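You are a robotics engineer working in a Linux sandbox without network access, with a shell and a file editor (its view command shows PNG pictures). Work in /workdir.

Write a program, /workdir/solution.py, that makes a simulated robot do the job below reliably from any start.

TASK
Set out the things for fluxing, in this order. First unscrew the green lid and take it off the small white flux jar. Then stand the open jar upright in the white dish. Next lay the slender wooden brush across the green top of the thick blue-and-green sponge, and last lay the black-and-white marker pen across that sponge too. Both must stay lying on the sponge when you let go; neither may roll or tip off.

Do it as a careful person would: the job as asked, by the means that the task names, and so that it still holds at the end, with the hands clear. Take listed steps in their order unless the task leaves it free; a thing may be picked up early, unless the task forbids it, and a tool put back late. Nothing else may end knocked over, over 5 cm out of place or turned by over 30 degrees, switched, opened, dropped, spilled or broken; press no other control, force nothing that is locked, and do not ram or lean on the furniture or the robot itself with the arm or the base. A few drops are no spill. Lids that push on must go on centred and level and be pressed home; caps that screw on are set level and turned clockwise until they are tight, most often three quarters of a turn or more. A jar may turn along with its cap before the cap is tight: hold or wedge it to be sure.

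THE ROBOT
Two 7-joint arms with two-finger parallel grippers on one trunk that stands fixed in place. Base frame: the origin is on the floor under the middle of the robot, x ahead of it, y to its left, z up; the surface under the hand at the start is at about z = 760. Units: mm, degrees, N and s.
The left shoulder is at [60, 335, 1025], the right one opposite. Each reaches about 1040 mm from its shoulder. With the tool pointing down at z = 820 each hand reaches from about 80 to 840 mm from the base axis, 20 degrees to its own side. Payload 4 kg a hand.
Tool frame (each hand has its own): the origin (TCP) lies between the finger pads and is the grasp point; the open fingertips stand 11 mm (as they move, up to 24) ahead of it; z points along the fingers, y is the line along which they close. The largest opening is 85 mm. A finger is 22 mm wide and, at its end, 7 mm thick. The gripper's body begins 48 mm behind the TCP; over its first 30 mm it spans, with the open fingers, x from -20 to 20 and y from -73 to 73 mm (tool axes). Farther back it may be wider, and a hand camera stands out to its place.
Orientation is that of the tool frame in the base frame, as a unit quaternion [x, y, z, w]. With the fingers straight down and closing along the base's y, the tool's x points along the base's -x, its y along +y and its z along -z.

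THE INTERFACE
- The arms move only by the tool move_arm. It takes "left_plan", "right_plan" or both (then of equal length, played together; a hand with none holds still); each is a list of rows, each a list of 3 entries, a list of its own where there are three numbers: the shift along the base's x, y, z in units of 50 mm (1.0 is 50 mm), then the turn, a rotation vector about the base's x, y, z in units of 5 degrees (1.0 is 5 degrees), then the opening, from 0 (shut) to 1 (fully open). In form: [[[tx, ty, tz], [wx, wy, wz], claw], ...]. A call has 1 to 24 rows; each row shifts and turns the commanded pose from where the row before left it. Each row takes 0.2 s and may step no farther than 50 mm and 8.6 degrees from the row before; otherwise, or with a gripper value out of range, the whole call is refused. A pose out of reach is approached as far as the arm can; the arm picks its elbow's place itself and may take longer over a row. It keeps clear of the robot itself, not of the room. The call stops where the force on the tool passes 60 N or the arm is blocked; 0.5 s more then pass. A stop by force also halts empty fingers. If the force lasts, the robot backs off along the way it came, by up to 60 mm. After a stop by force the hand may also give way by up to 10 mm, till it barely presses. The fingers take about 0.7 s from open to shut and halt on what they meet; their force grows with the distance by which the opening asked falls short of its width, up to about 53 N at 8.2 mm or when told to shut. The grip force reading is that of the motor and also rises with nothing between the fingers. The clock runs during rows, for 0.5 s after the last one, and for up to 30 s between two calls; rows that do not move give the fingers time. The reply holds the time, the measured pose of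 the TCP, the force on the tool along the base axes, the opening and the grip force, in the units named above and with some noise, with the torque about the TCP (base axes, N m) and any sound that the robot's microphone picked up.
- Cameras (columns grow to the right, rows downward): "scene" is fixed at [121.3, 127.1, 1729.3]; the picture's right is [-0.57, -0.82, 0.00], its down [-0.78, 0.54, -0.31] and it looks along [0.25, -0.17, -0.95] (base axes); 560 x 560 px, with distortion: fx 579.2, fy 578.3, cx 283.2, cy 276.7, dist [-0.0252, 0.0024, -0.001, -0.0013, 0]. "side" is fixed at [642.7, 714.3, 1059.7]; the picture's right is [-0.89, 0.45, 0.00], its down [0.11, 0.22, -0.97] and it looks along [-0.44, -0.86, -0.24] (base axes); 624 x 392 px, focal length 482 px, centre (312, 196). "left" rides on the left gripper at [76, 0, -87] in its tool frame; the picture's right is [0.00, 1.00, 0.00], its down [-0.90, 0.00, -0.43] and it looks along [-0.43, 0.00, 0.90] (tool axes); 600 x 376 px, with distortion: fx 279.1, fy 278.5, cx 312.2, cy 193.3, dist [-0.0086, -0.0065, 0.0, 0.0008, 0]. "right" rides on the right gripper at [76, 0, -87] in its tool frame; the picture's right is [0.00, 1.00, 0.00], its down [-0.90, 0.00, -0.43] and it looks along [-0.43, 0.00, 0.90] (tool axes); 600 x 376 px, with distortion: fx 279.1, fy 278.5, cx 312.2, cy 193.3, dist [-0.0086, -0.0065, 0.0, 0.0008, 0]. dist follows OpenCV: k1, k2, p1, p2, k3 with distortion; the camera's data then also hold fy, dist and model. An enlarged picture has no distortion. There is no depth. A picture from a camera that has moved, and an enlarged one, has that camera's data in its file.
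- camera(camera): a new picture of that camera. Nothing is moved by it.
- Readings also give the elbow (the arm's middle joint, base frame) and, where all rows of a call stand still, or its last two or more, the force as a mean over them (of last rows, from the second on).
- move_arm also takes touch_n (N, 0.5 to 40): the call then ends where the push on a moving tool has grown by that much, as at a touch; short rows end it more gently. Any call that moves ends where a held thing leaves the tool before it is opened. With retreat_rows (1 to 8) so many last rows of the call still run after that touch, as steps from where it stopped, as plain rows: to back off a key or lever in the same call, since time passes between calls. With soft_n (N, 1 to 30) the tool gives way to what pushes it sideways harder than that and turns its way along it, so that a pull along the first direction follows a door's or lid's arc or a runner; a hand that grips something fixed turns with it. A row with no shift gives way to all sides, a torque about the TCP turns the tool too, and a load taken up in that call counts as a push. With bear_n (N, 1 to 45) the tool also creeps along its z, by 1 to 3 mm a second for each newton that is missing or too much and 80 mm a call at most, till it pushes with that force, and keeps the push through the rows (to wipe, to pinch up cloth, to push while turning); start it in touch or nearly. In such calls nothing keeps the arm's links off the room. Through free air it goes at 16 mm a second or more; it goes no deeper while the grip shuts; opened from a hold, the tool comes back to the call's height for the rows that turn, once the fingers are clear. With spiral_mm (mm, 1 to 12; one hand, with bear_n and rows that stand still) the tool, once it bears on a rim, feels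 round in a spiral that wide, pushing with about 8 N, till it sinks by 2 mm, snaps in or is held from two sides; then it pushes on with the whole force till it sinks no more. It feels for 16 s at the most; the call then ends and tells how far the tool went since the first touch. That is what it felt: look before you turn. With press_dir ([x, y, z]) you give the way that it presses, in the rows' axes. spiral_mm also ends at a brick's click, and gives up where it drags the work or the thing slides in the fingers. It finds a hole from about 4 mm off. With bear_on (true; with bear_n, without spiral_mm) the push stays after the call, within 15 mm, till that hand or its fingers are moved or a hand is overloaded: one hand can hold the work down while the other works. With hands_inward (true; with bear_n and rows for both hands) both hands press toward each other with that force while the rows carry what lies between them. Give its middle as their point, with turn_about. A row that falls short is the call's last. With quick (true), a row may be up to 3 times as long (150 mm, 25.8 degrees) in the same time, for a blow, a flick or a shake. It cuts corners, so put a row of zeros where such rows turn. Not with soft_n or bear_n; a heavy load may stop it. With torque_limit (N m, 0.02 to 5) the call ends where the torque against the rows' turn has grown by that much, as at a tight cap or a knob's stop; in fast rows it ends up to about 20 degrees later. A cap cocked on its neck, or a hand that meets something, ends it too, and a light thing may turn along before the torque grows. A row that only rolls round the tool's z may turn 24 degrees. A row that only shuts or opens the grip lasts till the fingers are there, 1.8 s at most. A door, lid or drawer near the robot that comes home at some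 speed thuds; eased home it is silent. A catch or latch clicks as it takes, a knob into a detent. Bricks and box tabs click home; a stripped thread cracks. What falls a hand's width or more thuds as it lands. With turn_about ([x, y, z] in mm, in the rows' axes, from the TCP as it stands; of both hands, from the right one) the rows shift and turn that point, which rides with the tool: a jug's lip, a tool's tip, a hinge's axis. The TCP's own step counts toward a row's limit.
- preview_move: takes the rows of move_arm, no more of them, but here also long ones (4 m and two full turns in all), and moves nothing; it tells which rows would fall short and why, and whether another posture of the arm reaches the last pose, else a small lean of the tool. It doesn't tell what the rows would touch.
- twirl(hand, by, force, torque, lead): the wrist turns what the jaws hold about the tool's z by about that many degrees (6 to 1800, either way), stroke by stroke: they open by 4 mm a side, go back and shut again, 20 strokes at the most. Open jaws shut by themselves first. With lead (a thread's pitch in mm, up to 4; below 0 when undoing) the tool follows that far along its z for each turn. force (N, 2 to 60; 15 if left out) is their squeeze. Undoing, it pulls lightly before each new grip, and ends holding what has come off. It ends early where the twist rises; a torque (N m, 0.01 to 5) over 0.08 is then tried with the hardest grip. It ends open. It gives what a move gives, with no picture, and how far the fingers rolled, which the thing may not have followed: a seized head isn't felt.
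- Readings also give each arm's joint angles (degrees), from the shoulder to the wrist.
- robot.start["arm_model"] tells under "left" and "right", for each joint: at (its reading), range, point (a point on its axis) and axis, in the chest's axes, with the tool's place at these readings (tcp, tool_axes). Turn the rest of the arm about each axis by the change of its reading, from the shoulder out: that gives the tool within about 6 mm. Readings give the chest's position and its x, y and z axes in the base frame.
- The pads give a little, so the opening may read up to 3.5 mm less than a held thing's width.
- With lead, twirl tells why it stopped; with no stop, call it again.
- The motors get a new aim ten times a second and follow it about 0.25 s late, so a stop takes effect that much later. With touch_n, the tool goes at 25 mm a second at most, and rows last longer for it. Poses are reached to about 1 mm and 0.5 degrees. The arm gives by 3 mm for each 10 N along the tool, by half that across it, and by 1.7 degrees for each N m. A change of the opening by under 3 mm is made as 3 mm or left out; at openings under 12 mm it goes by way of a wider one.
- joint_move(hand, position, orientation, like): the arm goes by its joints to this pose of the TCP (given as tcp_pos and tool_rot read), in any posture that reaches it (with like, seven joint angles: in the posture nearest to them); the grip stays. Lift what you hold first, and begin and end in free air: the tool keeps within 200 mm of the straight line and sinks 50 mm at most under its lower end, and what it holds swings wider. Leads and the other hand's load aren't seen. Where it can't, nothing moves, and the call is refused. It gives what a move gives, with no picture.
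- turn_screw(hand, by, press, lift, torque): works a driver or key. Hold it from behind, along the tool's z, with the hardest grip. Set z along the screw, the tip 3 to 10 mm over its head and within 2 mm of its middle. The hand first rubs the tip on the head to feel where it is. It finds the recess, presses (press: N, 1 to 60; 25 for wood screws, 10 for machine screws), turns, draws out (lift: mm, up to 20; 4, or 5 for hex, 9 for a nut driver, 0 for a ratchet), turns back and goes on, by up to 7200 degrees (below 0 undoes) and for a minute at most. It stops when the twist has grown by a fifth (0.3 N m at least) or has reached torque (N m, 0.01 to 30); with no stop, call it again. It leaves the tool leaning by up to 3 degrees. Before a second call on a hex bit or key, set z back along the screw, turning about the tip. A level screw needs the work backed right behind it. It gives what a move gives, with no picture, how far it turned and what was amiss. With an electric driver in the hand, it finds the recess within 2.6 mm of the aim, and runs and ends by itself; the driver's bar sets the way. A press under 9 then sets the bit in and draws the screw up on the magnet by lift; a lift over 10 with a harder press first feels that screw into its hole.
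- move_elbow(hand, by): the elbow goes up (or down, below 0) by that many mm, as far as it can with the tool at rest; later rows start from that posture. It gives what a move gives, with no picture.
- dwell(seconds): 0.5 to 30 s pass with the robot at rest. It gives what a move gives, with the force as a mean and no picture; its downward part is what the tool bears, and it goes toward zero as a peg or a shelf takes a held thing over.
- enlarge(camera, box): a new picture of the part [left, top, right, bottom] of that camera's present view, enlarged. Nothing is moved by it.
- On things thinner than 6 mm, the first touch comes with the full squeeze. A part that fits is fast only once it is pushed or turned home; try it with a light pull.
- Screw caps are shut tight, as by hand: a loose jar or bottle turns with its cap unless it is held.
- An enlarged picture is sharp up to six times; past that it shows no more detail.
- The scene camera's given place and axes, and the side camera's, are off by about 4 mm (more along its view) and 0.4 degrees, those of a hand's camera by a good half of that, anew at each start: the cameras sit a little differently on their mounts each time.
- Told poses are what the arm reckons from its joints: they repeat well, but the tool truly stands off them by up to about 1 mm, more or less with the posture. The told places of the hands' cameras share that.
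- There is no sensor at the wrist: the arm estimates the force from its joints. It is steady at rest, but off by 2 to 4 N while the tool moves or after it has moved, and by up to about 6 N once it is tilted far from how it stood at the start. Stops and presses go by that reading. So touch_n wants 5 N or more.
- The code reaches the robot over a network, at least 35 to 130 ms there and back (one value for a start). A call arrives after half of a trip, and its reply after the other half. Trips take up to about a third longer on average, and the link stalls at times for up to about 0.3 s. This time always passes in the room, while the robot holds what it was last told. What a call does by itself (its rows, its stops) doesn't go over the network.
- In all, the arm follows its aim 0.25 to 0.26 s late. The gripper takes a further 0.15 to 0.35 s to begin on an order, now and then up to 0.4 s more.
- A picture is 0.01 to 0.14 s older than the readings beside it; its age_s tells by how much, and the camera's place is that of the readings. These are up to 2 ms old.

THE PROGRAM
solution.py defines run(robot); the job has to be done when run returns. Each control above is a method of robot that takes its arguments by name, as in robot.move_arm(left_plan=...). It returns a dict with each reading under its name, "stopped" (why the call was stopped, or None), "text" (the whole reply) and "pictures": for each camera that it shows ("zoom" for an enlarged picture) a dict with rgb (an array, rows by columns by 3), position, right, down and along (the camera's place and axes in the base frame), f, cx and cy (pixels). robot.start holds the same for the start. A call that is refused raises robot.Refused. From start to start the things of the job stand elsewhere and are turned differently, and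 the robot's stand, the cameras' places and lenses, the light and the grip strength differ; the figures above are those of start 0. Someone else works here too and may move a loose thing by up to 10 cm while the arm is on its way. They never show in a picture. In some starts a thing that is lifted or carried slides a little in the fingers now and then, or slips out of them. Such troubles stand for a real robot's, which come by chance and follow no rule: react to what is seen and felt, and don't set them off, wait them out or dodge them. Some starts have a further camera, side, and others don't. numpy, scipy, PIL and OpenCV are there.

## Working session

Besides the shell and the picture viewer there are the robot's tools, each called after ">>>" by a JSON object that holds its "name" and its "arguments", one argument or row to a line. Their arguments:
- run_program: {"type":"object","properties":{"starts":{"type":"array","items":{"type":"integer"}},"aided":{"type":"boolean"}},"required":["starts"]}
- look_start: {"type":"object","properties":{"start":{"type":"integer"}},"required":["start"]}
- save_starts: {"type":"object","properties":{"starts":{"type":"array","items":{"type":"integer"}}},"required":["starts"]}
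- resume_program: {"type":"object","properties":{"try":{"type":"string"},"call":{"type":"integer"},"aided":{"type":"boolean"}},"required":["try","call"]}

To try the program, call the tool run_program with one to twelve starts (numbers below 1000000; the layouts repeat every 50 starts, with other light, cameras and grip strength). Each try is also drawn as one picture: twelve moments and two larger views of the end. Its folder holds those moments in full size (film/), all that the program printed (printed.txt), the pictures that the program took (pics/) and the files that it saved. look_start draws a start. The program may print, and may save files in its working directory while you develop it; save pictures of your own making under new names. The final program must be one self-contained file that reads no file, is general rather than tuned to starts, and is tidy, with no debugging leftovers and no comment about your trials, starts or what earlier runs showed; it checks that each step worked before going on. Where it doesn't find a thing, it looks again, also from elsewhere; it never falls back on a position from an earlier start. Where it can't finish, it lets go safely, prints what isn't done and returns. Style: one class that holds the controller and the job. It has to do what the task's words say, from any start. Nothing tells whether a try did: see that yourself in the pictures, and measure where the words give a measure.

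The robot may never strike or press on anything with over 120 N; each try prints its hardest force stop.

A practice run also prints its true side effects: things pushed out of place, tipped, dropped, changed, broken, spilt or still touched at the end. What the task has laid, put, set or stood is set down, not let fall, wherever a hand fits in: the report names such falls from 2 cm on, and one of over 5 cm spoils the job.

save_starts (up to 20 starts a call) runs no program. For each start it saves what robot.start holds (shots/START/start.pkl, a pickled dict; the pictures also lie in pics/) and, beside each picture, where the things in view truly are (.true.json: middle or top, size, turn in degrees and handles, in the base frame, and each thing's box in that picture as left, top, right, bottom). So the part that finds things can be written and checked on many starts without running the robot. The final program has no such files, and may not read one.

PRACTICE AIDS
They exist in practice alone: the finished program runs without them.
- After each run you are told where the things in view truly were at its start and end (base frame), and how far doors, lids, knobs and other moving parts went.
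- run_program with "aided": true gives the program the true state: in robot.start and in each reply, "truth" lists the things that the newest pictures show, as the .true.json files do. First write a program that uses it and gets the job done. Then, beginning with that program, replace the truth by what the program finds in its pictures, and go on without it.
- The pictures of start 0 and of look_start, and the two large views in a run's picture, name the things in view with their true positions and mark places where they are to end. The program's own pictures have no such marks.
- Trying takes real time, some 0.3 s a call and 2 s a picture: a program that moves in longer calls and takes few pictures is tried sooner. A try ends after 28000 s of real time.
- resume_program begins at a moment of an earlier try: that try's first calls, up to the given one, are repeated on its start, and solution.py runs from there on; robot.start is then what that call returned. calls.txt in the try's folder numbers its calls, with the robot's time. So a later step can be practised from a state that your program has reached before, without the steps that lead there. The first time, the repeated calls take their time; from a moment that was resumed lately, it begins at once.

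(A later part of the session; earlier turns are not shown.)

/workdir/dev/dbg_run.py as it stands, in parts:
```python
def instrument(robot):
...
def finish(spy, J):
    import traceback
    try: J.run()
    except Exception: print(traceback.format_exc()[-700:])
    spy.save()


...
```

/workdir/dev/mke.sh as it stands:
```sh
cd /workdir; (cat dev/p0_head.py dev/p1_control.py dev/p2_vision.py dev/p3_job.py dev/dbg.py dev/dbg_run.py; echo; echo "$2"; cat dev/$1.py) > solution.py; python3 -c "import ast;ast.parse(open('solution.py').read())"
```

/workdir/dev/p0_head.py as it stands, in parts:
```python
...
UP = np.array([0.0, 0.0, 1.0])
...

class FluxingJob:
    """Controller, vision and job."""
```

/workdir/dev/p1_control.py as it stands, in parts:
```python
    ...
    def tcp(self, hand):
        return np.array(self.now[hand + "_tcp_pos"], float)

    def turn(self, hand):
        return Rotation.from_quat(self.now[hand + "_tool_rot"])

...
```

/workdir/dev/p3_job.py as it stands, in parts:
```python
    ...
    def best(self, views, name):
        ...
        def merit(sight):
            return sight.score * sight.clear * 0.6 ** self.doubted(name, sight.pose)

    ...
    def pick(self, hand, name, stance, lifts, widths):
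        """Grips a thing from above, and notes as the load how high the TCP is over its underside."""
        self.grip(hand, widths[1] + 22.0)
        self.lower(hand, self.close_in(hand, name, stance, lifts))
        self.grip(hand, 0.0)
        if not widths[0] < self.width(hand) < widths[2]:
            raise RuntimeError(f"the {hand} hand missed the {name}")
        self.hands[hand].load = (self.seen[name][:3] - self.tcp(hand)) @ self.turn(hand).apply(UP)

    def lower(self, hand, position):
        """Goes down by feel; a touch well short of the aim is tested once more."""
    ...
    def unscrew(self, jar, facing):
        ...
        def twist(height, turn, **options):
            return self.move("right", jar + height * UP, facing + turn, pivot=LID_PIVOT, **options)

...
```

>>> {"name": "run_program", "arguments": {
  "starts": [0,3,5,4],
  "aided": true
}}

```text
start 0: the program ran to its end; ended at 234 s after 156 calls; force stops 0; side effects: none; picture: runs/021_start0/film.png
truly, at the start (base frame, mm): flux jar middle [400.0, 200.0, 781.0], turned 90.0 degrees; white weighing dish top [520.0, 200.0, 762.0], turned 90.0 degrees; flux brush middle [509.0, 0.0, 766.0], turned 90.0 degrees; bench sponge middle [352.0, -337.0, 776.0]; marker pen middle [476.0, -182.0, 769.0], turned 109.0 degrees; flux jar lid middle [400.0, 200.0, 800.0], turned 90.0 degrees; weighing dish middle [520.0, 200.0, 770.0], turned 90.0 degrees; inspection stamp middle [675.0, -170.0, 788.0], turned 100.0 degrees; clean filter cassette middle [725.0, -300.0, 766.0], turned 90.0 degrees; potentiometer shaft middle [717.0, 133.0, 780.0], turned to 150.0 degrees (shut 0.0, open 300.0); potentiometer shaft middle [722.0, 148.0, 780.0], turned to 150.0 degrees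 (shut 0.0, open 300.0); potentiometer shaft middle [733.0, 160.0, 780.0], turned to 150.0 degrees (shut 0.0, open 300.0); wired potentiometer middle [721.0, 132.0, 769.0], turned 165.0 degrees; wired potentiometer middle [725.0, 147.0, 769.0], turned 158.0 degrees; wired potentiometer middle [736.0, 158.0, 769.0], turned 151.0 degrees; potentiometer shaft middle [748.0, 170.0, 780.0], turned to 150.0 degrees (shut 0.0, open 300.0)
truly, at the end (base frame, mm): flux jar middle [521.0, 198.0, 785.0], turned -168.0 degrees; white weighing dish top [520.0, 200.0, 762.0], turned 90.0 degrees; flux brush middle [509.0, 0.0, 766.0], turned 90.0 degrees; bench sponge middle [352.0, -337.0, 776.0]; marker pen middle [476.0, -182.0, 769.0], turned 109.0 degrees; weighing dish middle [520.0, 200.0, 770.0], turned 90.0 degrees; flux jar lid middle [404.0, 102.0, 766.0], turned 47.0 degrees
truly, parts that move: potentiometer shaft turns from 0 (shut) to 300 (open) degrees: 150 at the start, 150 to 150 on the way, 150 at the end; potentiometer shaft turns from 0 (shut) to 300 (open) degrees: 150 at the start, 150 to 150 on the way, 150 at the end; potentiometer shaft turns from 0 (shut) to 300 (open) degrees: 150 at the start, 150 to 150 on the way, 150 at the end; potentiometer shaft turns from 0 (shut) to 300 (open) degrees: 150 at the start, 150 to 150 on the way, 150 at the end; potentiometer shaft turns from 0 (shut) to 300 (open) degrees: 150 at the start, 150 to 150 on the way, 150 at the end; lead wire turns from 0 (shut) to 100 (open) degrees: -0.1 at the start, -0.1 to -0.1 on the way, -0.1 at the end; lead wire turns from 0 (shut) to 100 (open) degrees: -0.1 at the start, -0.1 to -0.1 on the way, -0.1 at the end; lead wire turns from 0 (shut) to 100 (open) degrees: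 0.1 at the start, 0.1 to 0.1 on the way, 0.1 at the end
All done.

start 3: the program ran to its end; ended at 239 s after 157 calls; force stops 0; side effects: none; picture: runs/021_start3/film.png
truly, at the start (base frame, mm): flux jar middle [350.0, 150.0, 781.0], turned 90.0 degrees; white weighing dish top [470.0, 150.0, 762.0], turned 90.0 degrees; flux brush middle [459.0, -50.0, 766.0], turned 90.0 degrees; bench sponge middle [327.0, -240.0, 776.0]; marker pen middle [323.0, -96.0, 769.0], turned -81.0 degrees; inspection stamp middle [625.0, -220.0, 788.0], turned 100.0 degrees; weighing dish middle [470.0, 150.0, 770.0], turned 90.0 degrees; flux jar lid middle [350.0, 150.0, 800.0], turned 90.0 degrees; potentiometer shaft middle [684.0, 225.0, 778.0], turned to 150.0 degrees (shut 0.0, open 300.0); potentiometer shaft middle [672.0, 98.0, 780.0], turned to 150.0 degrees (shut 0.0, open 300.0); potentiometer shaft middle [698.0, 241.0, 778.0], turned to 150.0 degrees (shut 0.0, open 300.0); potentiometer shaft middle [683.0, 110.0, 780.0], turned to 150.0 degrees (shut 0.0, open 300.0); bagged potentiometer middle [688.0, 225.0, 766.0], turned 178.0 degrees; potentiometer shaft middle [667.0, 83.0, 780.0], turned to 150.0 degrees (shut 0.0, open 300.0); bagged potentiometer middle [690.0, 257.0, 769.0], turned 5.0 degrees; potentiometer shaft middle [698.0, 120.0, 780.0], turned to 150.0 degrees (shut 0.0, open 300.0)
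truly, at the end (base frame, mm): flux jar middle [473.0, 155.0, 785.0], turned -174.0 degrees; white weighing dish top [470.0, 150.0, 762.0], turned 90.0 degrees; flux brush middle [459.0, -50.0, 766.0], turned 90.0 degrees; bench sponge middle [327.0, -240.0, 776.0]; marker pen middle [323.0, -96.0, 769.0], turned -81.0 degrees; extractor fan middle [689.0, 620.0, 860.0], turned to -0.0 degrees (shut 0.0, open 360.0); clean filter cassette middle [675.0, -350.0, 766.0], turned 90.0 degrees; weighing dish middle [470.0, 150.0, 770.0], turned 90.0 degrees; inspection stamp middle [625.0, -220.0, 788.0], turned 100.0 degrees; fume extractor middle [700.0, 620.0, 847.0], turned 90.0 degrees; ink pad middle [710.0, -485.0, 765.0], turned -180.0 degrees; potentiometer shaft middle [707.0, 281.0, 778.0], turned to 150.0 degrees (shut 0.0, open 300.0); bagged potentiometer middle [690.0, 257.0, 769.0], turned 5.0 degrees; bagged potentiometer middle [711.0, 299.0, 768.0], turned -70.0 degrees; bagged potentiometer middle [718.0, 320.0, 766.0], turned -37.0 degrees; bagged potentiometer middle [703.0, 281.0, 766.0], turned -3.0 degrees
truly, parts that move: potentiometer shaft turns from 0 (shut) to 300 (open) degrees: 150 at the start, 150 to 150 on the way, 150 at the end; potentiometer shaft turns from 0 (shut) to 300 (open) degrees: 150 at the start, 150 to 150 on the way, 150 at the end; potentiometer shaft turns from 0 (shut) to 300 (open) degrees: 150 at the start, 150 to 150 on the way, 150 at the end; potentiometer shaft turns from 0 (shut) to 300 (open) degrees: 150 at the start, 150 to 150 on the way, 150 at the end; potentiometer shaft turns from 0 (shut) to 300 (open) degrees: 150 at the start, 150 to 150 on the way, 150 at the end; potentiometer shaft turns from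 0 (shut) to 300 (open) degrees: 150 at the start, 150 to 150 on the way, 150 at the end; extractor fan turns from 0 (shut) to 360 (open) degrees: -0 at the start, -0 to -0 on the way, -0 at the end; potentiometer shaft turns from 0 (shut) to 300 (open) degrees: 150 at the start, 150 to 150 on the way, 150 at the end
All done.

start 5: the program ran to its end; ended at 583 s after 300 calls; force stops 0; side effects: flux jar tipped; picture: runs/021_start5/film.png
truly, at the start (base frame, mm): flux jar middle [400.0, 200.0, 781.0], turned 90.0 degrees; white weighing dish top [520.0, 200.0, 762.0], turned 90.0 degrees; flux brush middle [509.0, 0.0, 766.0], turned 90.0 degrees; bench sponge middle [434.0, -344.0, 776.0]; marker pen middle [334.0, 161.0, 769.0], turned -81.0 degrees; flux jar lid middle [400.0, 200.0, 800.0], turned 90.0 degrees; weighing dish middle [520.0, 200.0, 770.0], turned 90.0 degrees; inspection stamp middle [675.0, -170.0, 788.0], turned 100.0 degrees; clean filter cassette middle [725.0, -300.0, 766.0], turned 90.0 degrees; potentiometer shaft middle [722.0, 148.0, 780.0], turned to 150.0 degrees (shut 0.0, open 300.0); potentiometer shaft middle [718.0, 133.0, 780.0], turned to 150.0 degrees (shut 0.0, open 300.0); potentiometer shaft middle [734.0, 275.0, 778.0], turned to 150.0 degrees (shut 0.0, open 300.0); potentiometer shaft middle [733.0, 160.0, 780.0], turned to 150.0 degrees (shut 0.0, open 300.0); wired potentiometer middle [726.0, 146.0, 769.0], turned 158.0 degrees; batch card middle [760.0, -190.0, 760.0], turned 93.0 degrees; wired potentiometer middle [721.0, 132.0, 769.0], turned 165.0 degrees
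truly, at the end (base frame, mm): flux jar middle [508.0, 151.0, 789.0], turned 163.0 degrees; white weighing dish top [520.0, 200.0, 762.0], turned 90.0 degrees; flux brush middle [509.0, 0.0, 766.0], turned 90.0 degrees; bench sponge middle [434.0, -344.0, 776.0]; marker pen middle [334.0, 161.0, 769.0], turned -81.0 degrees; weighing dish middle [520.0, 200.0, 770.0], turned 90.0 degrees; flux jar lid middle [416.0, 90.0, 766.0], turned 49.0 degrees
truly, parts that move: potentiometer shaft turns from 0 (shut) to 300 (open) degrees: 150 at the start, 150 to 150 on the way, 150 at the end; potentiometer shaft turns from 0 (shut) to 300 (open) degrees: 150 at the start, 150 to 150 on the way, 150 at the end; potentiometer shaft turns from 0 (shut) to 300 (open) degrees: 150 at the start, 150 to 150 on the way, 150 at the end; potentiometer shaft turns from 0 (shut) to 300 (open) degrees: 150 at the start, 150 to 150 on the way, 150 at the end; lead wire turns from 0 (shut) to 100 (open) degrees: -0.1 at the start, -0.1 to -0.1 on the way, -0.1 at the end; lead wire turns from 0 (shut) to 100 (open) degrees: -0.1 at the start, -0.1 to -0.1 on the way, -0.1 at the end; lead wire turns from 0 (shut) to 100 (open) degrees: -0.4 at the start, -0.4 to -0.4 on the way, -0.4 at the end; potentiometer shaft turns from 0 (shut) to 300 (open) degrees: 150 at the start, 150 to 150 on the way, 150 at the end
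Not done or not confirmed: stand the jar in the dish; lay the brush on the sponge; lay the marker on the sponge

start 4: the program ran to its end; ended at 426 s after 233 calls; force stops 0; side effects: flux jar tipped; picture: runs/021_start4/film.png
truly, at the start (base frame, mm): flux jar middle [450.0, 150.0, 781.0], turned 90.0 degrees; white weighing dish top [570.0, 150.0, 762.0], turned 90.0 degrees; flux brush middle [559.0, -50.0, 766.0], turned 90.0 degrees; bench sponge middle [528.0, -184.0, 776.0]; marker pen middle [415.0, -205.0, 769.0], turned -56.0 degrees; flux jar lid middle [450.0, 150.0, 800.0], turned 90.0 degrees; weighing dish middle [570.0, 150.0, 770.0], turned 90.0 degrees; inspection stamp middle [725.0, -220.0, 788.0], turned 100.0 degrees; clean filter cassette middle [775.0, -350.0, 766.0], turned 90.0 degrees; batch card middle [810.0, -240.0, 760.0], turned 93.0 degrees; potentiometer shaft middle [784.0, 225.0, 778.0], turned to 150.0 degrees (shut 0.0, open 300.0); potentiometer shaft middle [772.0, 98.0, 780.0], turned to 150.0 degrees (shut 0.0, open 300.0); bagged potentiometer middle [788.0, 225.0, 766.0], turned 178.0 degrees; potentiometer shaft middle [767.0, 83.0, 780.0], turned to 150.0 degrees (shut 0.0, open 300.0); bagged potentiometer middle [790.0, 257.0, 769.0], turned 5.0 degrees; potentiometer shaft middle [783.0, 110.0, 780.0], turned to 150.0 degrees (shut 0.0, open 300.0)
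truly, at the end (base frame, mm): flux jar middle [496.0, 159.0, 791.0], turned 67.0 degrees; white weighing dish top [570.0, 150.0, 762.0], turned 90.0 degrees; flux brush middle [559.0, -50.0, 766.0], turned 90.0 degrees; bench sponge middle [528.0, -184.0, 776.0]; marker pen middle [415.0, -205.0, 769.0], turned -56.0 degrees; weighing dish middle [570.0, 150.0, 770.0], turned 90.0 degrees
truly, parts that move: potentiometer shaft turns from 0 (shut) to 300 (open) degrees: 150 at the start, 150 to 150 on the way, 150 at the end; potentiometer shaft turns from 0 (shut) to 300 (open) degrees: 150 at the start, 150 to 150 on the way, 150 at the end; potentiometer shaft turns from 0 (shut) to 300 (open) degrees: 150 at the start, 150 to 150 on the way, 150 at the end; potentiometer shaft turns from 0 (shut) to 300 (open) degrees: 150 at the start, 150 to 150 on the way, 150 at the end; potentiometer shaft turns from 0 (shut) to 300 (open) degrees: 150 at the start, 150 to 150 on the way, 150 at the end; lead wire turns from 0 (shut) to 100 (open) degrees: -0.1 at the start, -0.1 to -0.1 on the way, -0.1 at the end; lead wire turns from 0 (shut) to 100 (open) degrees: -0.1 at the start, -0.1 to -0.1 on the way, -0.1 at the end; lead wire turns from 0 (shut) to 100 (open) degrees: 0.1 at the start, 0.1 to 0.1 on the way, 0.1 at the end
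Not done or not confirmed: stand the jar in the dish; lay the brush on the sponge; lay the marker on the sponge
```

```bash
cd /workdir/runs; for s in 0 3 5 4; do echo == $s; grep -E 'TRUE jar|Setback|DROP|FOUND (open|tipped|shut)|RESTING|sight open' 021_start$s/log.txt | awk '/DROP/{f=1} f' | uniq | cut -c7-110 | sed 's/\.0//g; s/T sight open jar/s/; s/TRUE jar/J/; s/T Setback://' | head -52 | tr '\n' ';'; echo; done
```

```text
== 0
T DROP open jar 66 moving;J [506, 197, 786] 79 2; sabotage;J [505, 197, 785] 78 0;FOUND open jar [507.6, 193.4, 760, 0, 0];s 0.87 01 0.87;s 0.79 0 0.76;J [506, 195, 785] 75 0;J [506, 196, 814] 75 0;J [386, 176, 807] 75 0;T DROP open jar 59 moving;J [419, 199, 785] 86 104; sabotage;FOUND tipped jar [437.3, 196.7, 760, 178.7, 0];J [420, 199, 835] 86 104;J [419, 347, 857] -167 14;J [419, 347, 813] -167 14;J [419, 347, 789] -167 14;J [418, 353, 781] -166 0; the jar had tipped over;FOUND open jar [419.3, 351.1, 760, 0, 0];s 0.88 03 0.91;s 0.8 02 0.78;J [418, 351, 811] -165 0;T DROP open jar 64 still;J [484, 251, 811] -165 0;J [515, 222, 785] -171 0; sabotage;FOUND open jar [517.7, 218.7, 760, 0, 0];s 0.87 01 0.9;s 0.8 0 0.8;J [515, 220, 785] -168 0;J [515, 220, 815] -168 0;J [522, 197, 816] -168 0;J [521, 198, 785] -168 0;FOUND open jar [522.9, 194.7, 760, 0, 0];RESTING open jar [-0.2 -0.6];FOUND open jar [522.9, 194.8, 760, 0, 0];RESTING open jar [-0.2 -0.9];FOUND open jar [523, 194.8, 760, 0, 0];RESTING open jar [-0.2 -0.7];
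== 3
T DROP open jar 65 moving;J [365, 151, 785] 90 104; sabotage;FOUND tipped jar [375.8, 147.8, 760, 180.4, 0];J [365, 150, 835] 90 104;J [334, 226, 864] -176 14;J [333, 227, 860] -176 14;J [333, 227, 815] -176 14;J [333, 227, 791] -176 14;J [333, 234, 781] -176 0; the jar had tipped over;FOUND open jar [331.9, 232.3, 760, 0, 0];s 0.92 01 0.89;s 0.85 0 0.74;J [333, 232, 782] -175 0;J [333, 233, 811] -175 1;T DROP open jar 53 moving;J [444, 170, 792] -170 27; sabotage;FOUND open jar [452.2, 162.2, 760, 0, 0];s 0.58 01 0.48;s 0.55 0 0.5;J [445, 168, 792] -172 26;J [444, 168, 816] -176 26;J [361, 242, 812] -176 26;T DROP open jar 58 still;J [421, 189, 815] -176 26;J [459, 189, 785] -176 0; sabotage;FOUND open jar [459.2, 184.9, 760, 0, 0];s 0.85 02 0.82;s 0.71 02 0.6;J [460, 188, 815] -175 0;J [474, 152, 815] -175 0;J [474, 149, 816] -175 0;J [473, 149, 786] -175 0;J [473, 155, 785] -174 0;FOUND open jar [473.2, 150.4, 760, 0, 0];RESTING open jar [ 6.2 -3.4];FOUND open jar [473.1, 150.4, 760, 0, 0];RESTING open jar [ 6.1 -3.2];FOUND open jar [473.2, 150.4, 760, 0, 0];RESTING open jar [ 6.1 -3.2];
== 5
T DROP open jar 68 still;J [459, 227, 809] 88 0;J [411, 218, 785] 100 104; sabotage;FOUND tipped jar [423.1, 216.7, 760, 189.9, 0];J [411, 219, 785] 99 103;J [411, 218, 834] 99 103;J [433, 374, 858] 171 13;J [433, 373, 814] 171 13;J [433, 373, 790] 171 13;J [432, 379, 781] 171 0; the jar had tipped over;FOUND open jar [432.4, 378.1, 760, 0, 0];s 0.91 02 0.93;s 0.86 01 0.83;J [432, 379, 811] 171 0;T DROP open jar 52 still;J [508, 255, 811] 171 0;J [508, 236, 785] 169 0; sabotage;FOUND open jar [509.1, 231.9, 760, 0, 0];s 0.88 01 0.81;s 0.77 01 0.62;J [508, 236, 785] 166 0;J [507, 236, 814] 166 0;J [427, 306, 812] 166 0;T DROP open jar 67 moving;J [508, 155, 789] -156 104; sabotage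;J [508, 151, 789] 163 104; the open jar is not to be seen;
== 4
T DROP open jar 56 moving;J [555, 150, 786] 87 2; sabotage;J [555, 150, 785] 87 0;FOUND open jar [554.8, 146.6, 760, 0, 0];s 0.87 01 0.75;s 0.76 01 0.51;J [555, 148, 786] 87 0;J [556, 148, 812] 86 0;J [436, 174, 805] 86 0;T DROP open jar 58 still;J [514, 158, 809] 86 0;J [497, 161, 791] 72 38; sabotage;J [494, 158, 792] 72 42;J [494, 154, 792] 71 44;J [496, 159, 791] 67 37;FOUND open jar [480.2, 156, 760, 0, 0]; the open jar is no longer where it was; the open jar is not to be seen;FOUND open jar [480.3, 156.2, 760, 0, 0]; the open jar is no longer where it was; the open jar is not to be seen;FOUND open jar [480.2, 156, 760, 0, 0]; the open jar is no longer where it was; the open jar is not to be seen;FOUND open jar [480.2, 156, 760, 0, 0]; the open jar is no longer where it was; the open jar is not to be seen;FOUND open jar [480.2, 156.1, 760, 0, 0]; the open jar is no longer where it was; the open jar is not to be seen;
```

```bash
cd /workdir/dev; sed -i 's/0.6 \*\* self.doubted(name, sight.pose)/0.5 ** (self.doubted(name, sight.pose) \/\/ 2)/' p3_job.py; grep -n "0.5 \*\*" p3_job.py; sh mke.sh e8 'DROPS={"open jar":(2,64,70)}; ONLY="jar"; MOVING=0.0; MAXR=9; SEED=0'
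```

```text
42:            return sight.score * sight.clear * 0.5 ** (self.doubted(name, sight.pose) // 2)
```

>>> {"name": "run_program", "arguments": {
  "starts": [1,3,4],
  "aided": true
}}

```text
start 1: the program ran to its end; ended at 174 s after 123 calls; force stops 0; side effects: none; picture: runs/022_start1/film.png
truly, at the start (base frame, mm): flux jar middle [350.0, 250.0, 781.0], turned 90.0 degrees; white weighing dish top [470.0, 250.0, 762.0], turned 90.0 degrees; flux brush middle [459.0, 50.0, 766.0], turned 90.0 degrees; bench sponge middle [314.0, -113.0, 776.0]; marker pen middle [304.0, 42.0, 769.0], turned 103.0 degrees; inspection stamp middle [625.0, -120.0, 788.0], turned 100.0 degrees; batch card middle [710.0, -140.0, 760.0], turned 93.0 degrees; clean filter cassette middle [675.0, -250.0, 766.0], turned 90.0 degrees; potentiometer shaft middle [707.0, 380.0, 778.0], turned to 150.0 degrees (shut 0.0, open 300.0); potentiometer shaft middle [721.0, 417.0, 778.0], turned to 150.0 degrees (shut 0.0, open 300.0); potentiometer shaft middle [684.0, 325.0, 778.0], turned to 150.0 degrees (shut 0.0, open 300.0); bagged potentiometer middle [690.0, 357.0, 769.0], turned 5.0 degrees; potentiometer shaft middle [698.0, 341.0, 778.0], turned to 150.0 degrees (shut 0.0, open 300.0); bagged potentiometer middle [712.0, 398.0, 768.0], turned -70.0 degrees; bagged potentiometer middle [703.0, 381.0, 766.0], turned -3.0 degrees; bagged potentiometer middle [722.0, 442.0, 768.0], turned 30.0 degrees
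truly, at the end (base frame, mm): flux jar middle [476.0, 253.0, 785.0], turned 48.0 degrees; white weighing dish top [470.0, 250.0, 762.0], turned 90.0 degrees; flux brush middle [459.0, 50.0, 766.0], turned 90.0 degrees; bench sponge middle [314.0, -113.0, 776.0]; marker pen middle [304.0, 42.0, 769.0], turned 103.0 degrees; weighing dish middle [470.0, 250.0, 770.0], turned 90.0 degrees; flux jar lid middle [356.0, 153.0, 766.0], turned 49.0 degrees; potentiometer shaft middle [684.0, 325.0, 778.0], turned to 150.0 degrees (shut 0.0, open 300.0); bagged potentiometer middle [690.0, 357.0, 769.0], turned 5.0 degrees; potentiometer shaft middle [707.0, 380.0, 778.0], turned to 150.0 degrees (shut 0.0, open 300.0); potentiometer shaft middle [698.0, 341.0, 778.0], turned to 150.0 degrees (shut 0.0, open 300.0); bagged potentiometer middle [688.0, 325.0, 766.0], turned 178.0 degrees; bagged potentiometer middle [703.0, 381.0, 766.0], turned -3.0 degrees; bagged potentiometer middle [712.0, 398.0, 768.0], turned -70.0 degrees; ink pad middle [710.0, -385.0, 765.0], turned -180.0 degrees; bagged potentiometer middle [701.0, 342.0, 766.0], turned -161.0 degrees
truly, parts that move: potentiometer shaft turns from 0 (shut) to 300 (open) degrees: 150 at the start, 150 to 150 on the way, 150 at the end; potentiometer shaft turns from 0 (shut) to 300 (open) degrees: 150 at the start, 150 to 150 on the way, 150 at the end; potentiometer shaft turns from 0 (shut) to 300 (open) degrees: 150 at the start, 150 to 150 on the way, 150 at the end; potentiometer shaft turns from 0 (shut) to 300 (open) degrees: 150 at the start, 150 to 150 on the way, 150 at the end; potentiometer shaft turns from 0 (shut) to 300 (open) degrees: 150 at the start, 150 to 150 on the way, 150 at the end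; potentiometer shaft turns from 0 (shut) to 300 (open) degrees: 150 at the start, 150 to 150 on the way, 150 at the end; lead wire turns from 0 (shut) to 100 (open) degrees: -0.1 at the start, -0.1 to 0.1 on the way, 0.1 at the end; potentiometer shaft turns from 0 (shut) to 300 (open) degrees: 150 at the start, 150 to 150 on the way, 150 at the end
All done.

start 3: the program ran to its end; ended at 241 s after 155 calls; force stops 0; side effects: none; picture: runs/022_start3/film.png
truly, at the start (base frame, mm): flux jar middle [350.0, 150.0, 781.0], turned 90.0 degrees; white weighing dish top [470.0, 150.0, 762.0], turned 90.0 degrees; flux brush middle [459.0, -50.0, 766.0], turned 90.0 degrees; bench sponge middle [327.0, -240.0, 776.0]; marker pen middle [323.0, -96.0, 769.0], turned -81.0 degrees; inspection stamp middle [625.0, -220.0, 788.0], turned 100.0 degrees; weighing dish middle [470.0, 150.0, 770.0], turned 90.0 degrees; flux jar lid middle [350.0, 150.0, 800.0], turned 90.0 degrees; potentiometer shaft middle [684.0, 225.0, 778.0], turned to 150.0 degrees (shut 0.0, open 300.0); potentiometer shaft middle [672.0, 98.0, 780.0], turned to 150.0 degrees (shut 0.0, open 300.0); potentiometer shaft middle [698.0, 241.0, 778.0], turned to 150.0 degrees (shut 0.0, open 300.0); potentiometer shaft middle [683.0, 110.0, 780.0], turned to 150.0 degrees (shut 0.0, open 300.0); bagged potentiometer middle [688.0, 225.0, 766.0], turned 178.0 degrees; potentiometer shaft middle [667.0, 83.0, 780.0], turned to 150.0 degrees (shut 0.0, open 300.0); bagged potentiometer middle [690.0, 257.0, 769.0], turned 5.0 degrees; potentiometer shaft middle [698.0, 120.0, 780.0], turned to 150.0 degrees (shut 0.0, open 300.0)
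truly, at the end (base frame, mm): flux jar middle [475.0, 149.0, 785.0], turned 75.0 degrees; white weighing dish top [472.0, 150.0, 762.0], turned 90.0 degrees; flux brush middle [459.0, -50.0, 766.0], turned 90.0 degrees; bench sponge middle [327.0, -240.0, 776.0]; marker pen middle [323.0, -96.0, 769.0], turned -81.0 degrees; extractor fan middle [689.0, 620.0, 860.0], turned to -0.0 degrees (shut 0.0, open 360.0); clean filter cassette middle [675.0, -350.0, 766.0], turned 90.0 degrees; weighing dish middle [472.0, 150.0, 770.0], turned 90.0 degrees; inspection stamp middle [625.0, -220.0, 788.0], turned 100.0 degrees; fume extractor middle [700.0, 620.0, 847.0], turned 90.0 degrees; ink pad middle [710.0, -485.0, 765.0], turned -180.0 degrees; potentiometer shaft middle [707.0, 281.0, 778.0], turned to 150.0 degrees (shut 0.0, open 300.0); bagged potentiometer middle [722.0, 342.0, 768.0], turned 30.0 degrees; bagged potentiometer middle [690.0, 257.0, 769.0], turned 5.0 degrees; bagged potentiometer middle [711.0, 299.0, 768.0], turned -70.0 degrees; bagged potentiometer middle [718.0, 320.0, 766.0], turned -37.0 degrees
truly, parts that move: potentiometer shaft turns from 0 (shut) to 300 (open) degrees: 150 at the start, 150 to 150 on the way, 150 at the end; potentiometer shaft turns from 0 (shut) to 300 (open) degrees: 150 at the start, 150 to 150 on the way, 150 at the end; potentiometer shaft turns from 0 (shut) to 300 (open) degrees: 150 at the start, 150 to 150 on the way, 150 at the end; potentiometer shaft turns from 0 (shut) to 300 (open) degrees: 150 at the start, 150 to 150 on the way, 150 at the end; potentiometer shaft turns from 0 (shut) to 300 (open) degrees: 150 at the start, 150 to 150 on the way, 150 at the end; potentiometer shaft turns from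 0 (shut) to 300 (open) degrees: 150 at the start, 150 to 150 on the way, 150 at the end; extractor fan turns from 0 (shut) to 360 (open) degrees: -0 at the start, -0 to -0 on the way, -0 at the end; potentiometer shaft turns from 0 (shut) to 300 (open) degrees: 150 at the start, 150 to 150 on the way, 150 at the end
All done.

start 4: the program ran to its end; ended at 241 s after 155 calls; force stops 0; side effects: none; picture: runs/022_start4/film.png
truly, at the start (base frame, mm): flux jar middle [450.0, 150.0, 781.0], turned 90.0 degrees; white weighing dish top [570.0, 150.0, 762.0], turned 90.0 degrees; flux brush middle [559.0, -50.0, 766.0], turned 90.0 degrees; bench sponge middle [528.0, -184.0, 776.0]; marker pen middle [415.0, -205.0, 769.0], turned -56.0 degrees; flux jar lid middle [450.0, 150.0, 800.0], turned 90.0 degrees; weighing dish middle [570.0, 150.0, 770.0], turned 90.0 degrees; inspection stamp middle [725.0, -220.0, 788.0], turned 100.0 degrees; clean filter cassette middle [775.0, -350.0, 766.0], turned 90.0 degrees; batch card middle [810.0, -240.0, 760.0], turned 93.0 degrees; potentiometer shaft middle [784.0, 225.0, 778.0], turned to 150.0 degrees (shut 0.0, open 300.0); potentiometer shaft middle [772.0, 98.0, 780.0], turned to 150.0 degrees (shut 0.0, open 300.0); bagged potentiometer middle [788.0, 225.0, 766.0], turned 178.0 degrees; potentiometer shaft middle [767.0, 83.0, 780.0], turned to 150.0 degrees (shut 0.0, open 300.0); bagged potentiometer middle [790.0, 257.0, 769.0], turned 5.0 degrees; potentiometer shaft middle [783.0, 110.0, 780.0], turned to 150.0 degrees (shut 0.0, open 300.0)
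truly, at the end (base frame, mm): flux jar middle [571.0, 149.0, 785.0], turned 178.0 degrees; white weighing dish top [570.0, 150.0, 762.0], turned 90.0 degrees; flux brush middle [559.0, -50.0, 766.0], turned 90.0 degrees; bench sponge middle [528.0, -184.0, 776.0]; marker pen middle [415.0, -205.0, 769.0], turned -56.0 degrees; weighing dish middle [570.0, 150.0, 770.0], turned 90.0 degrees
truly, parts that move: potentiometer shaft turns from 0 (shut) to 300 (open) degrees: 150 at the start, 150 to 150 on the way, 150 at the end; potentiometer shaft turns from 0 (shut) to 300 (open) degrees: 150 at the start, 150 to 150 on the way, 150 at the end; potentiometer shaft turns from 0 (shut) to 300 (open) degrees: 150 at the start, 150 to 150 on the way, 150 at the end; potentiometer shaft turns from 0 (shut) to 300 (open) degrees: 150 at the start, 150 to 150 on the way, 150 at the end; potentiometer shaft turns from 0 (shut) to 300 (open) degrees: 150 at the start, 150 to 150 on the way, 150 at the end; lead wire turns from 0 (shut) to 100 (open) degrees: -0.1 at the start, -0.1 to -0.1 on the way, -0.1 at the end; lead wire turns from 0 (shut) to 100 (open) degrees: -0.1 at the start, -0.1 to -0.1 on the way, -0.1 at the end; lead wire turns from 0 (shut) to 100 (open) degrees: 0.1 at the start, 0.1 to 0.1 on the way, 0.1 at the end
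All done.
```

```bash
cd /workdir/runs; for s in 1 3 4; do echo == $s; grep -E 'TRUE (jar|lid)|Setback|DROP|FOUND (open|tipped|shut)|RESTING|sight open' 022_start$s/log.txt | awk '/DROP/{f=1} f' | uniq | cut -c7-110 | sed 's/\.0//g; s/T sight open jar/s/; s/TRUE jar/J/; s/T Setback://' | head -52 | tr '\n' ';'; echo; done; grep 'TRUE lid' 022_start4/log.txt | tail -4;  grep 'TRUE lid' 022_start3/log.txt | tail -3
```

```text
== 1
T DROP open jar 67 still;J [403, 253, 811] 90 0;J [394, 252, 790] 89 33; sabotage;FOUND open jar [381.5, 259.8, 760, 0, 0];s 0.46 09 0.41;s 0.34 08 0.33;s 0.33 09 0.33;J [394, 253, 818] 88 32;J [346, 251, 818] 88 32;T DROP open jar 64 still;J [426, 254, 819] 88 32;J [462, 268, 785] 52 0; sabotage;FOUND open jar [460.4, 275.3, 760, 0, 0];s 0.64 02 0.63;s 0.46 01 0.39;J [463, 268, 785] 48 0;J [462, 268, 815] 48 0;J [473, 256, 815] 48 0;J [476, 253, 816] 48 0;J [476, 253, 786] 48 0;FOUND open jar [475.2, 260.1, 760, 0, 0];RESTING open jar [ 3.7 -6.1];FOUND open jar [475.1, 260.1, 760, 0, 0];RESTING open jar [ 3.9 -6.5];FOUND open jar [475.1, 260.1, 760, 0, 0];RESTING open jar [ 4.  -6.4];
== 3
T DROP open jar 68 still;J [404, 150, 811] 90 0;J [393, 149, 790] 90 33; sabotage;FOUND open jar [383.5, 149.2, 760, 0, 0];s 0.33 08 0.39; the open jar is no longer where it was;FOUND open jar [383.5, 149.2, 760, 0, 0];s 0.57 03 0.48;s 0.46 05 0.41;J [392, 151, 816] 91 32;J [335, 151, 816] 91 32;T DROP open jar 65 still;J [396, 151, 817] 91 3;J [391, 149, 781] 84 0; sabotage;FOUND open jar [390.3, 147.4, 760, 0, 0];s 0.87 04 0.9;s 0.87 0 0.73;J [391, 148, 810] 84 0;J [454, 150, 817] 86 35;J [454, 149, 794] 85 35;J [459, 151, 785] 74 0;FOUND open jar [458.6, 147.1, 760, 0, 0];RESTING open jar None;s 0.85 03 0.83;s 0.68 02 0.58;J [459, 149, 785] 75 0;J [459,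 149, 815] 75 0;J [476, 150, 815] 75 0;J [475, 148, 816] 75 0;J [475, 148, 786] 75 0;FOUND open jar [475.2, 143.7, 760, 0, 0];RESTING open jar [ 0.1 -3.2];FOUND open jar [475.4, 144.3, 760, 0, 0];RESTING open jar [-0.3 -3.2];FOUND open jar [475.4, 144.3, 760, 0, 0];RESTING open jar [-0.1 -3.7];
== 4
T DROP open jar 66 still;J [513, 183, 810] 88 0;J [496, 183, 791] 88 37; sabotage;FOUND open jar [479.8, 180.8, 760, 0, 0]; the open jar is no longer where it was;FOUND open jar [479.9, 180.9, 760, 0, 0];s 0.64 01 0.44;s 0.55 01 0.45;J [496, 184, 815] 90 37;J [444, 209, 815] 90 37;T DROP open jar 66 still;J [499, 174, 816] 89 2;J [457, 170, 785] 107 104; sabotage;FOUND tipped jar [466.7, 170.8, 760, 198.4, 0];J [457, 171, 785] 109 104;J [456, 171, 835] 109 104;J [465, 318, 861] 179 14;J [467, 317, 858] 179 14;J [467, 318, 813] 179 14;J [467, 318, 789] 179 15;J [466, 324, 781] 178 0; the jar had tipped over;FOUND open jar [461.5, 318.1, 760, 0, 0];s 0.92 01 0.91;s 0.87 01 0.72;J [466, 322, 782] 178 0;J [465, 323, 810] 178 0;J [568, 146, 812] 178 0;J [570, 149, 811] 178 0;J [571, 149, 785] 178 0;FOUND open jar [570.6, 145.4, 760, 0, 0];RESTING open jar [ 0.4 -0.4];FOUND open jar [570.6, 145.4, 760, 0, 0];RESTING open jar [ 0.4 -0.4];FOUND open jar [570.6, 145.5, 760, 0, 0];RESTING open jar [ 0.4 -0.4];
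      TRUE lid [449.0, 149.0, 829.0] 48.0 1
      TRUE lid [454.0, 50.0, 831.0] 47.0 0
      TRUE lid [454.0, 51.0, 787.0] 47.0 0
      TRUE lid [453.0, 50.0, 766.0] 47.0 0
      TRUE lid [347.0, 52.0, 832.0] 50.0 0
      TRUE lid [346.0, 52.0, 787.0] 50.0 0
      TRUE lid [347.0, 53.0, 766.0] 50.0 0
```

```bash
cd /workdir/dev; python3 - <<'E'
s=open('p3_job.py').read()
def rep(a,b):
    global s
    assert s.count(a)==1,a
    s=s.replace(a,b)
rep('''        self.hands[hand].load = (self.seen[name][:3] - self.tcp(hand)) @ self.turn(hand).apply(UP)
''','''        self.hands[hand].load = (self.seen[name][:3] - self.tcp(hand)) @ self.turn(hand).apply(UP)
        self.doubts[name].clear()
''')
open('p3_job.py','w').write(s)
s=open('p0_head.py').read()
a=s.index('LID_PIVOT'); b=s.index('class FluxingJob')
s=s[:a]+'''LID_PIVOT = 21.3  # from the TCP to the fingertips that pinch the lid
ROOMY = np.array([380.0, 330.0])  # near here the left hand looks for room to set the jar down
CARRY = 64.0  # how high things are carried over the bench
VANTAGES = [(420.0, 180.0), (420.0, -150.0), (620.0, 100.0), (620.0, -300.0), (450.0, -450.0), (500.0, 400.0)]
ROUNDS = 20  # tries at all the steps together
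CELL = 2.5  # spacing of the map of the bench
GRID = np.stack(np.meshgrid(np.arange(130.0, 850.0, CELL), np.arange(-720.0, 620.0, CELL), indexing="ij"), -1)


'''+s[b:]
open('p0_head.py','w').write(s)
E
cat > e9.py <<'E'


def run(robot):
    spy, J = instrument(robot)
    orig = J.holder_heading; n = [0]
    def hh():
        n[0] += 1
        return None if n[0] == 1 else orig()
    J.holder_heading = hh
    finish(spy, J)
E
sh mke.sh e9 ''
```

```text
(no output)
```

>>> {"name": "run_program", "arguments": {
  "starts": [55,65],
  "aided": true
}}

```text
start 55: the program ran to its end; ended at 241 s after 147 calls; force stops 0; side effects: none; picture: runs/023_start55/film.png
truly, at the start (base frame, mm): flux jar middle [400.0, 200.0, 781.0], turned 90.0 degrees; white weighing dish top [520.0, 200.0, 762.0], turned 90.0 degrees; flux brush middle [509.0, 0.0, 766.0], turned 90.0 degrees; bench sponge middle [434.0, -344.0, 776.0]; marker pen middle [334.0, 161.0, 769.0], turned -81.0 degrees; flux jar lid middle [400.0, 200.0, 800.0], turned 90.0 degrees; weighing dish middle [520.0, 200.0, 770.0], turned 90.0 degrees; inspection stamp middle [675.0, -170.0, 788.0], turned 100.0 degrees; potentiometer shaft middle [722.0, 148.0, 780.0], turned to 150.0 degrees (shut 0.0, open 300.0); potentiometer shaft middle [718.0, 133.0, 780.0], turned to 150.0 degrees (shut 0.0, open 300.0); potentiometer shaft middle [733.0, 160.0, 780.0], turned to 150.0 degrees (shut 0.0, open 300.0); potentiometer shaft middle [734.0, 275.0, 778.0], turned to 150.0 degrees (shut 0.0, open 300.0); wired potentiometer middle [726.0, 146.0, 769.0], turned 158.0 degrees; wired potentiometer middle [721.0, 132.0, 769.0], turned 165.0 degrees; potentiometer shaft middle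 [748.0, 170.0, 780.0], turned to 150.0 degrees (shut 0.0, open 300.0); clean filter cassette middle [725.0, -300.0, 766.0], turned 90.0 degrees
truly, at the end (base frame, mm): flux jar middle [520.0, 199.0, 785.0], turned 88.0 degrees; white weighing dish top [520.0, 200.0, 762.0], turned 90.0 degrees; flux brush middle [435.0, -361.0, 798.0], turned 22.0 degrees; bench sponge middle [434.0, -344.0, 776.0]; marker pen middle [434.0, -321.0, 800.0], turned -157.0 degrees; flux jar lid middle [400.0, 270.0, 766.0], turned 109.0 degrees; weighing dish middle [520.0, 200.0, 770.0], turned 90.0 degrees
truly, parts that move: potentiometer shaft turns from 0 (shut) to 300 (open) degrees: 150 at the start, 150 to 150 on the way, 150 at the end; potentiometer shaft turns from 0 (shut) to 300 (open) degrees: 150 at the start, 150 to 150 on the way, 150 at the end; potentiometer shaft turns from 0 (shut) to 300 (open) degrees: 150 at the start, 150 to 150 on the way, 150 at the end; potentiometer shaft turns from 0 (shut) to 300 (open) degrees: 150 at the start, 150 to 150 on the way, 150 at the end; potentiometer shaft turns from 0 (shut) to 300 (open) degrees: 150 at the start, 150 to 150 on the way, 150 at the end; lead wire turns from 0 (shut) to 100 (open) degrees: -0.1 at the start, -0.1 to -0.1 on the way, -0.1 at the end; lead wire turns from 0 (shut) to 100 (open) degrees: -0.1 at the start, -0.1 to -0.1 on the way, -0.1 at the end; lead wire turns from 0 (shut) to 100 (open) degrees: -0.4 at the start, -0.4 to -0.4 on the way, -0.4 at the end
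Setback: there was no room to hold the jar
All done.

start 65: the program ran to its end; ended at 218 s after 146 calls; force stops 0; side effects: none; picture: runs/023_start65/film.png
truly, at the start (base frame, mm): flux jar middle [350.0, 250.0, 781.0], turned 90.0 degrees; white weighing dish top [470.0, 250.0, 762.0], turned 90.0 degrees; flux brush middle [459.0, 50.0, 766.0], turned 90.0 degrees; bench sponge middle [361.0, -103.0, 776.0]; marker pen middle [369.0, 125.0, 769.0], turned 81.0 degrees; inspection stamp middle [625.0, -120.0, 788.0], turned 100.0 degrees; weighing dish middle [470.0, 250.0, 770.0], turned 90.0 degrees; potentiometer shaft middle [684.0, 325.0, 778.0], turned to 150.0 degrees (shut 0.0, open 300.0); flux jar lid middle [350.0, 250.0, 800.0], turned 90.0 degrees; potentiometer shaft middle [698.0, 341.0, 778.0], turned to 150.0 degrees (shut 0.0, open 300.0); bagged potentiometer middle [690.0, 357.0, 769.0], turned 5.0 degrees; bagged potentiometer middle [688.0, 325.0, 766.0], turned 178.0 degrees; potentiometer shaft middle [707.0, 380.0, 778.0], turned to 150.0 degrees (shut 0.0, open 300.0); bagged potentiometer middle [701.0, 342.0, 766.0], turned -161.0 degrees; bagged potentiometer middle [703.0, 381.0, 766.0], turned -3.0 degrees; potentiometer shaft middle [705.0, 313.0, 764.0], turned to 150.0 degrees (shut 0.0, open 300.0)
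truly, at the end (base frame, mm): flux jar middle [472.0, 249.0, 785.0], turned 90.0 degrees; white weighing dish top [470.0, 250.0, 762.0], turned 90.0 degrees; flux brush middle [373.0, -116.0, 798.0], turned 65.0 degrees; bench sponge middle [361.0, -103.0, 776.0]; marker pen middle [345.0, -103.0, 801.0], turned 66.0 degrees; weighing dish middle [470.0, 250.0, 770.0], turned 90.0 degrees; flux jar lid middle [303.0, 175.0, 766.0], turned 51.0 degrees; potentiometer shaft middle [684.0, 325.0, 778.0], turned to 150.0 degrees (shut 0.0, open 300.0); bagged potentiometer middle [690.0, 357.0, 769.0], turned 5.0 degrees; potentiometer shaft middle [707.0, 380.0, 778.0], turned to 150.0 degrees (shut 0.0, open 300.0); potentiometer shaft middle [698.0, 341.0, 778.0], turned to 150.0 degrees (shut 0.0, open 300.0); bagged potentiometer middle [688.0, 325.0, 766.0], turned 178.0 degrees; bagged potentiometer middle [703.0, 381.0, 766.0], turned -3.0 degrees; potentiometer shaft middle [721.0, 417.0, 778.0], turned to 150.0 degrees (shut 0.0, open 300.0); bagged potentiometer middle [712.0, 398.0, 768.0], turned -70.0 degrees; bagged potentiometer middle [701.0, 342.0, 766.0], turned -161.0 degrees
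truly, parts that move: potentiometer shaft turns from 0 (shut) to 300 (open) degrees: 150 at the start, 150 to 150 on the way, 150 at the end; potentiometer shaft turns from 0 (shut) to 300 (open) degrees: 150 at the start, 150 to 150 on the way, 150 at the end; potentiometer shaft turns from 0 (shut) to 300 (open) degrees: 150 at the start, 150 to 150 on the way, 150 at the end; potentiometer shaft turns from 0 (shut) to 300 (open) degrees: 150 at the start, 150 to 150 on the way, 150 at the end; potentiometer shaft turns from 0 (shut) to 300 (open) degrees: 150 at the start, 150 to 150 on the way, 150 at the end; potentiometer shaft turns from 0 (shut) to 300 (open) degrees: 150 at the start, 150 to 150 on the way, 150 at the end; potentiometer shaft turns from 0 (shut) to 300 (open) degrees: 150 at the start, 150 to 150 on the way, 150 at the end; potentiometer shaft turns from 0 (shut) to 300 (open) degrees: 150 at the start, 150 to 150 on the way, 150 at the end
Setback: something slipped out of the left hand
All done.
```

```bash
cd /workdir/runs; grep -E 'TRUE (jar|lid)|Setback|holder|FOUND (open|tipped|shut)|RESTING' 023_start65/log.txt | uniq | cut -c3-110 | sed 's/\.0//g; s/  */ /g' | tr '\n' ';'; echo; tail -5 /workdir/solution.py
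```

```text
 TRUE jar [350, 250, 781] 90 0; TRUE lid [350, 250, 800] 90 0; FOUND shut jar [343, 254.9, 760, 0, 0]; TRUE jar [349, 259, 781] 90 0; TRUE lid [349, 259, 800] 90 0;PRINT Setback: something slipped out of the left hand; FOUND shut jar [346.3, 257.8, 760, 0, 0];PRINT holder -85; TRUE lid [349, 259, 801] 155 0; TRUE lid [349, 259, 802] -141 0; TRUE lid [349, 259, 803] -77 0; TRUE lid [349, 259, 803] -13 0; TRUE lid [350, 259, 804] 51 0; TRUE lid [350, 259, 808] 51 0; TRUE lid [350, 260, 820] 51 0; TRUE lid [350, 259, 830] 51 0; TRUE lid [304, 175, 832] 51 0; TRUE lid [303, 175, 828] 51 0; TRUE lid [303, 175, 784] 51 0; TRUE lid [303, 175, 766] 51 0; FOUND open jar [342.1, 263.1, 760, 0, 0]; TRUE jar [349, 259, 810] 90 0; TRUE jar [466, 256, 811] 90 0; TRUE jar [471, 249, 811] 90 0; TRUE jar [472, 249, 786] 90 0; FOUND open jar [470.5, 245.9, 760, 0, 0]; RESTING open jar [-0.3 -1.7]; FOUND open jar [470.3, 245.9, 760, 0, 0]; RESTING open jar [-0.2 -2. ]; RESTING brush [-20.8 -1.4]; FOUND open jar [470.3, 245.9, 760, 0, 0]; RESTING open jar [-0.2 -2. ]; RESTING brush [-19.8 -1.3]; RESTING marker [16. -3.8];
    def hh():
        n[0] += 1
        return None if n[0] == 1 else orig()
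    J.holder_heading = hh
    finish(spy, J)
```

View /workdir/runs/023_start65/film.png

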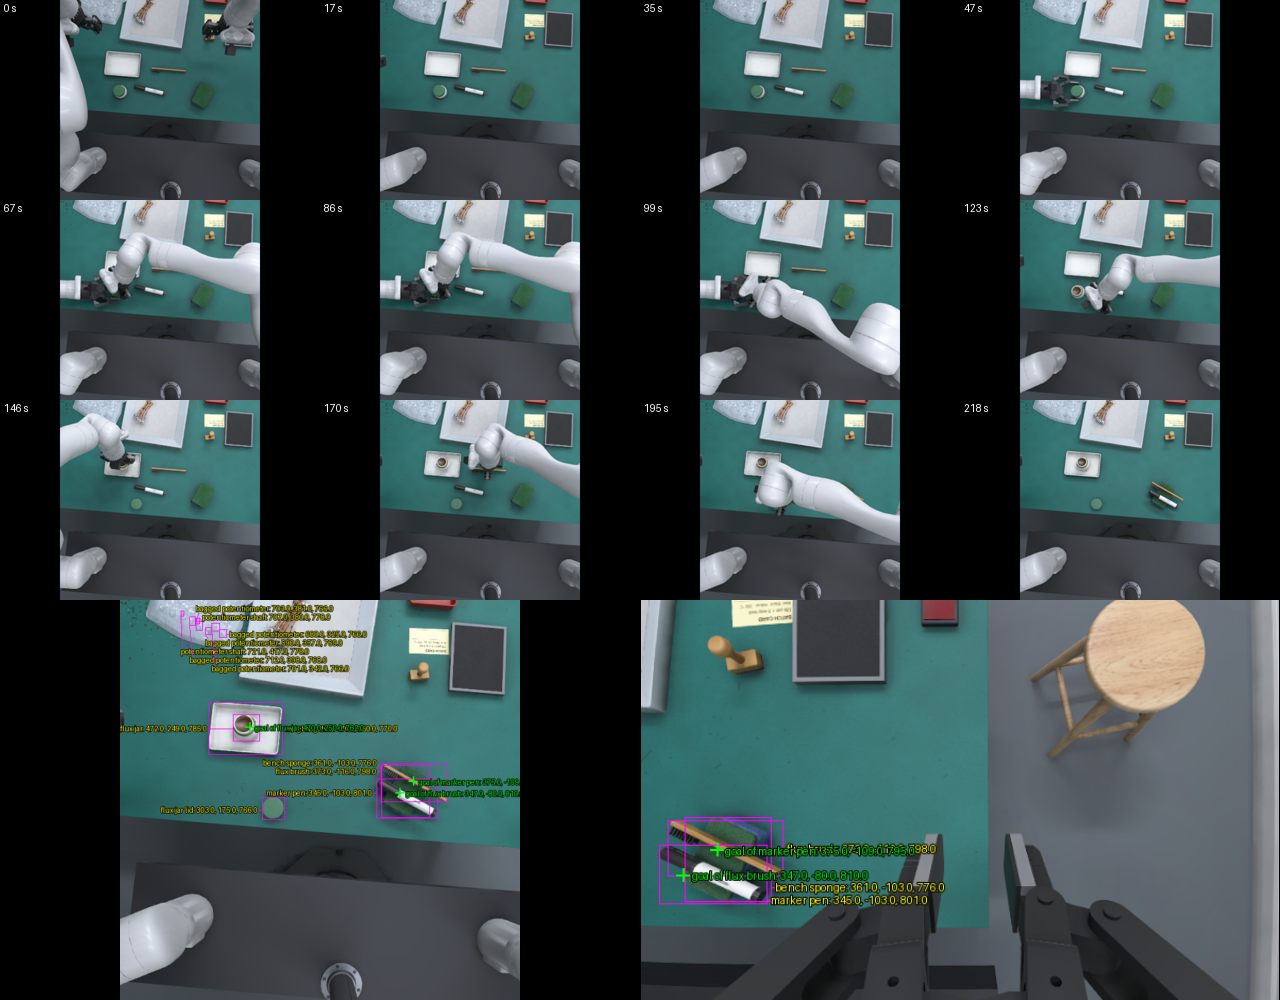

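```bash
cd /workdir; ls start0 start0/pics shots/3 shots/3/pics runs/023_start65 | head -50; grep -il goal -r start0 shots --include=*.json | head -3; python3 - <<'E'
import cv2,numpy as np
ims=[]
for r in ['012_start3','012_start4','012_start5','012_start6','012_start7','012_start8','012_start9','012_start10']:
    im=cv2.imread(f'/workdir/runs/{r}/film.png')[600:,640:]
    cv2.putText(im,r,(5,15),0,0.5,(255,255,255)); ims.append(im)
cv2.imwrite('/tmp/m.png',np.vstack([np.hstack(ims[i:i+3]) for i in (0,3)]))
E
```

```text
runs/023_start65:
calls.txt
data.pkl
film
film.png
log.txt
pics
printed.txt
solution.py

shots/3:
pics
start.pkl

shots/3/pics:
000_left.json
000_left.png
000_left.true.json
000_right.json
000_right.png
000_right.true.json
000_scene.json
000_scene.png
000_scene.true.json
000_side.json
000_side.png
000_side.true.json

start0:
pics

start0/pics:
000_left.json
000_left.png
000_right.json
000_right.png
000_scene.json
000_scene.png
000_side.json
000_side.png
```

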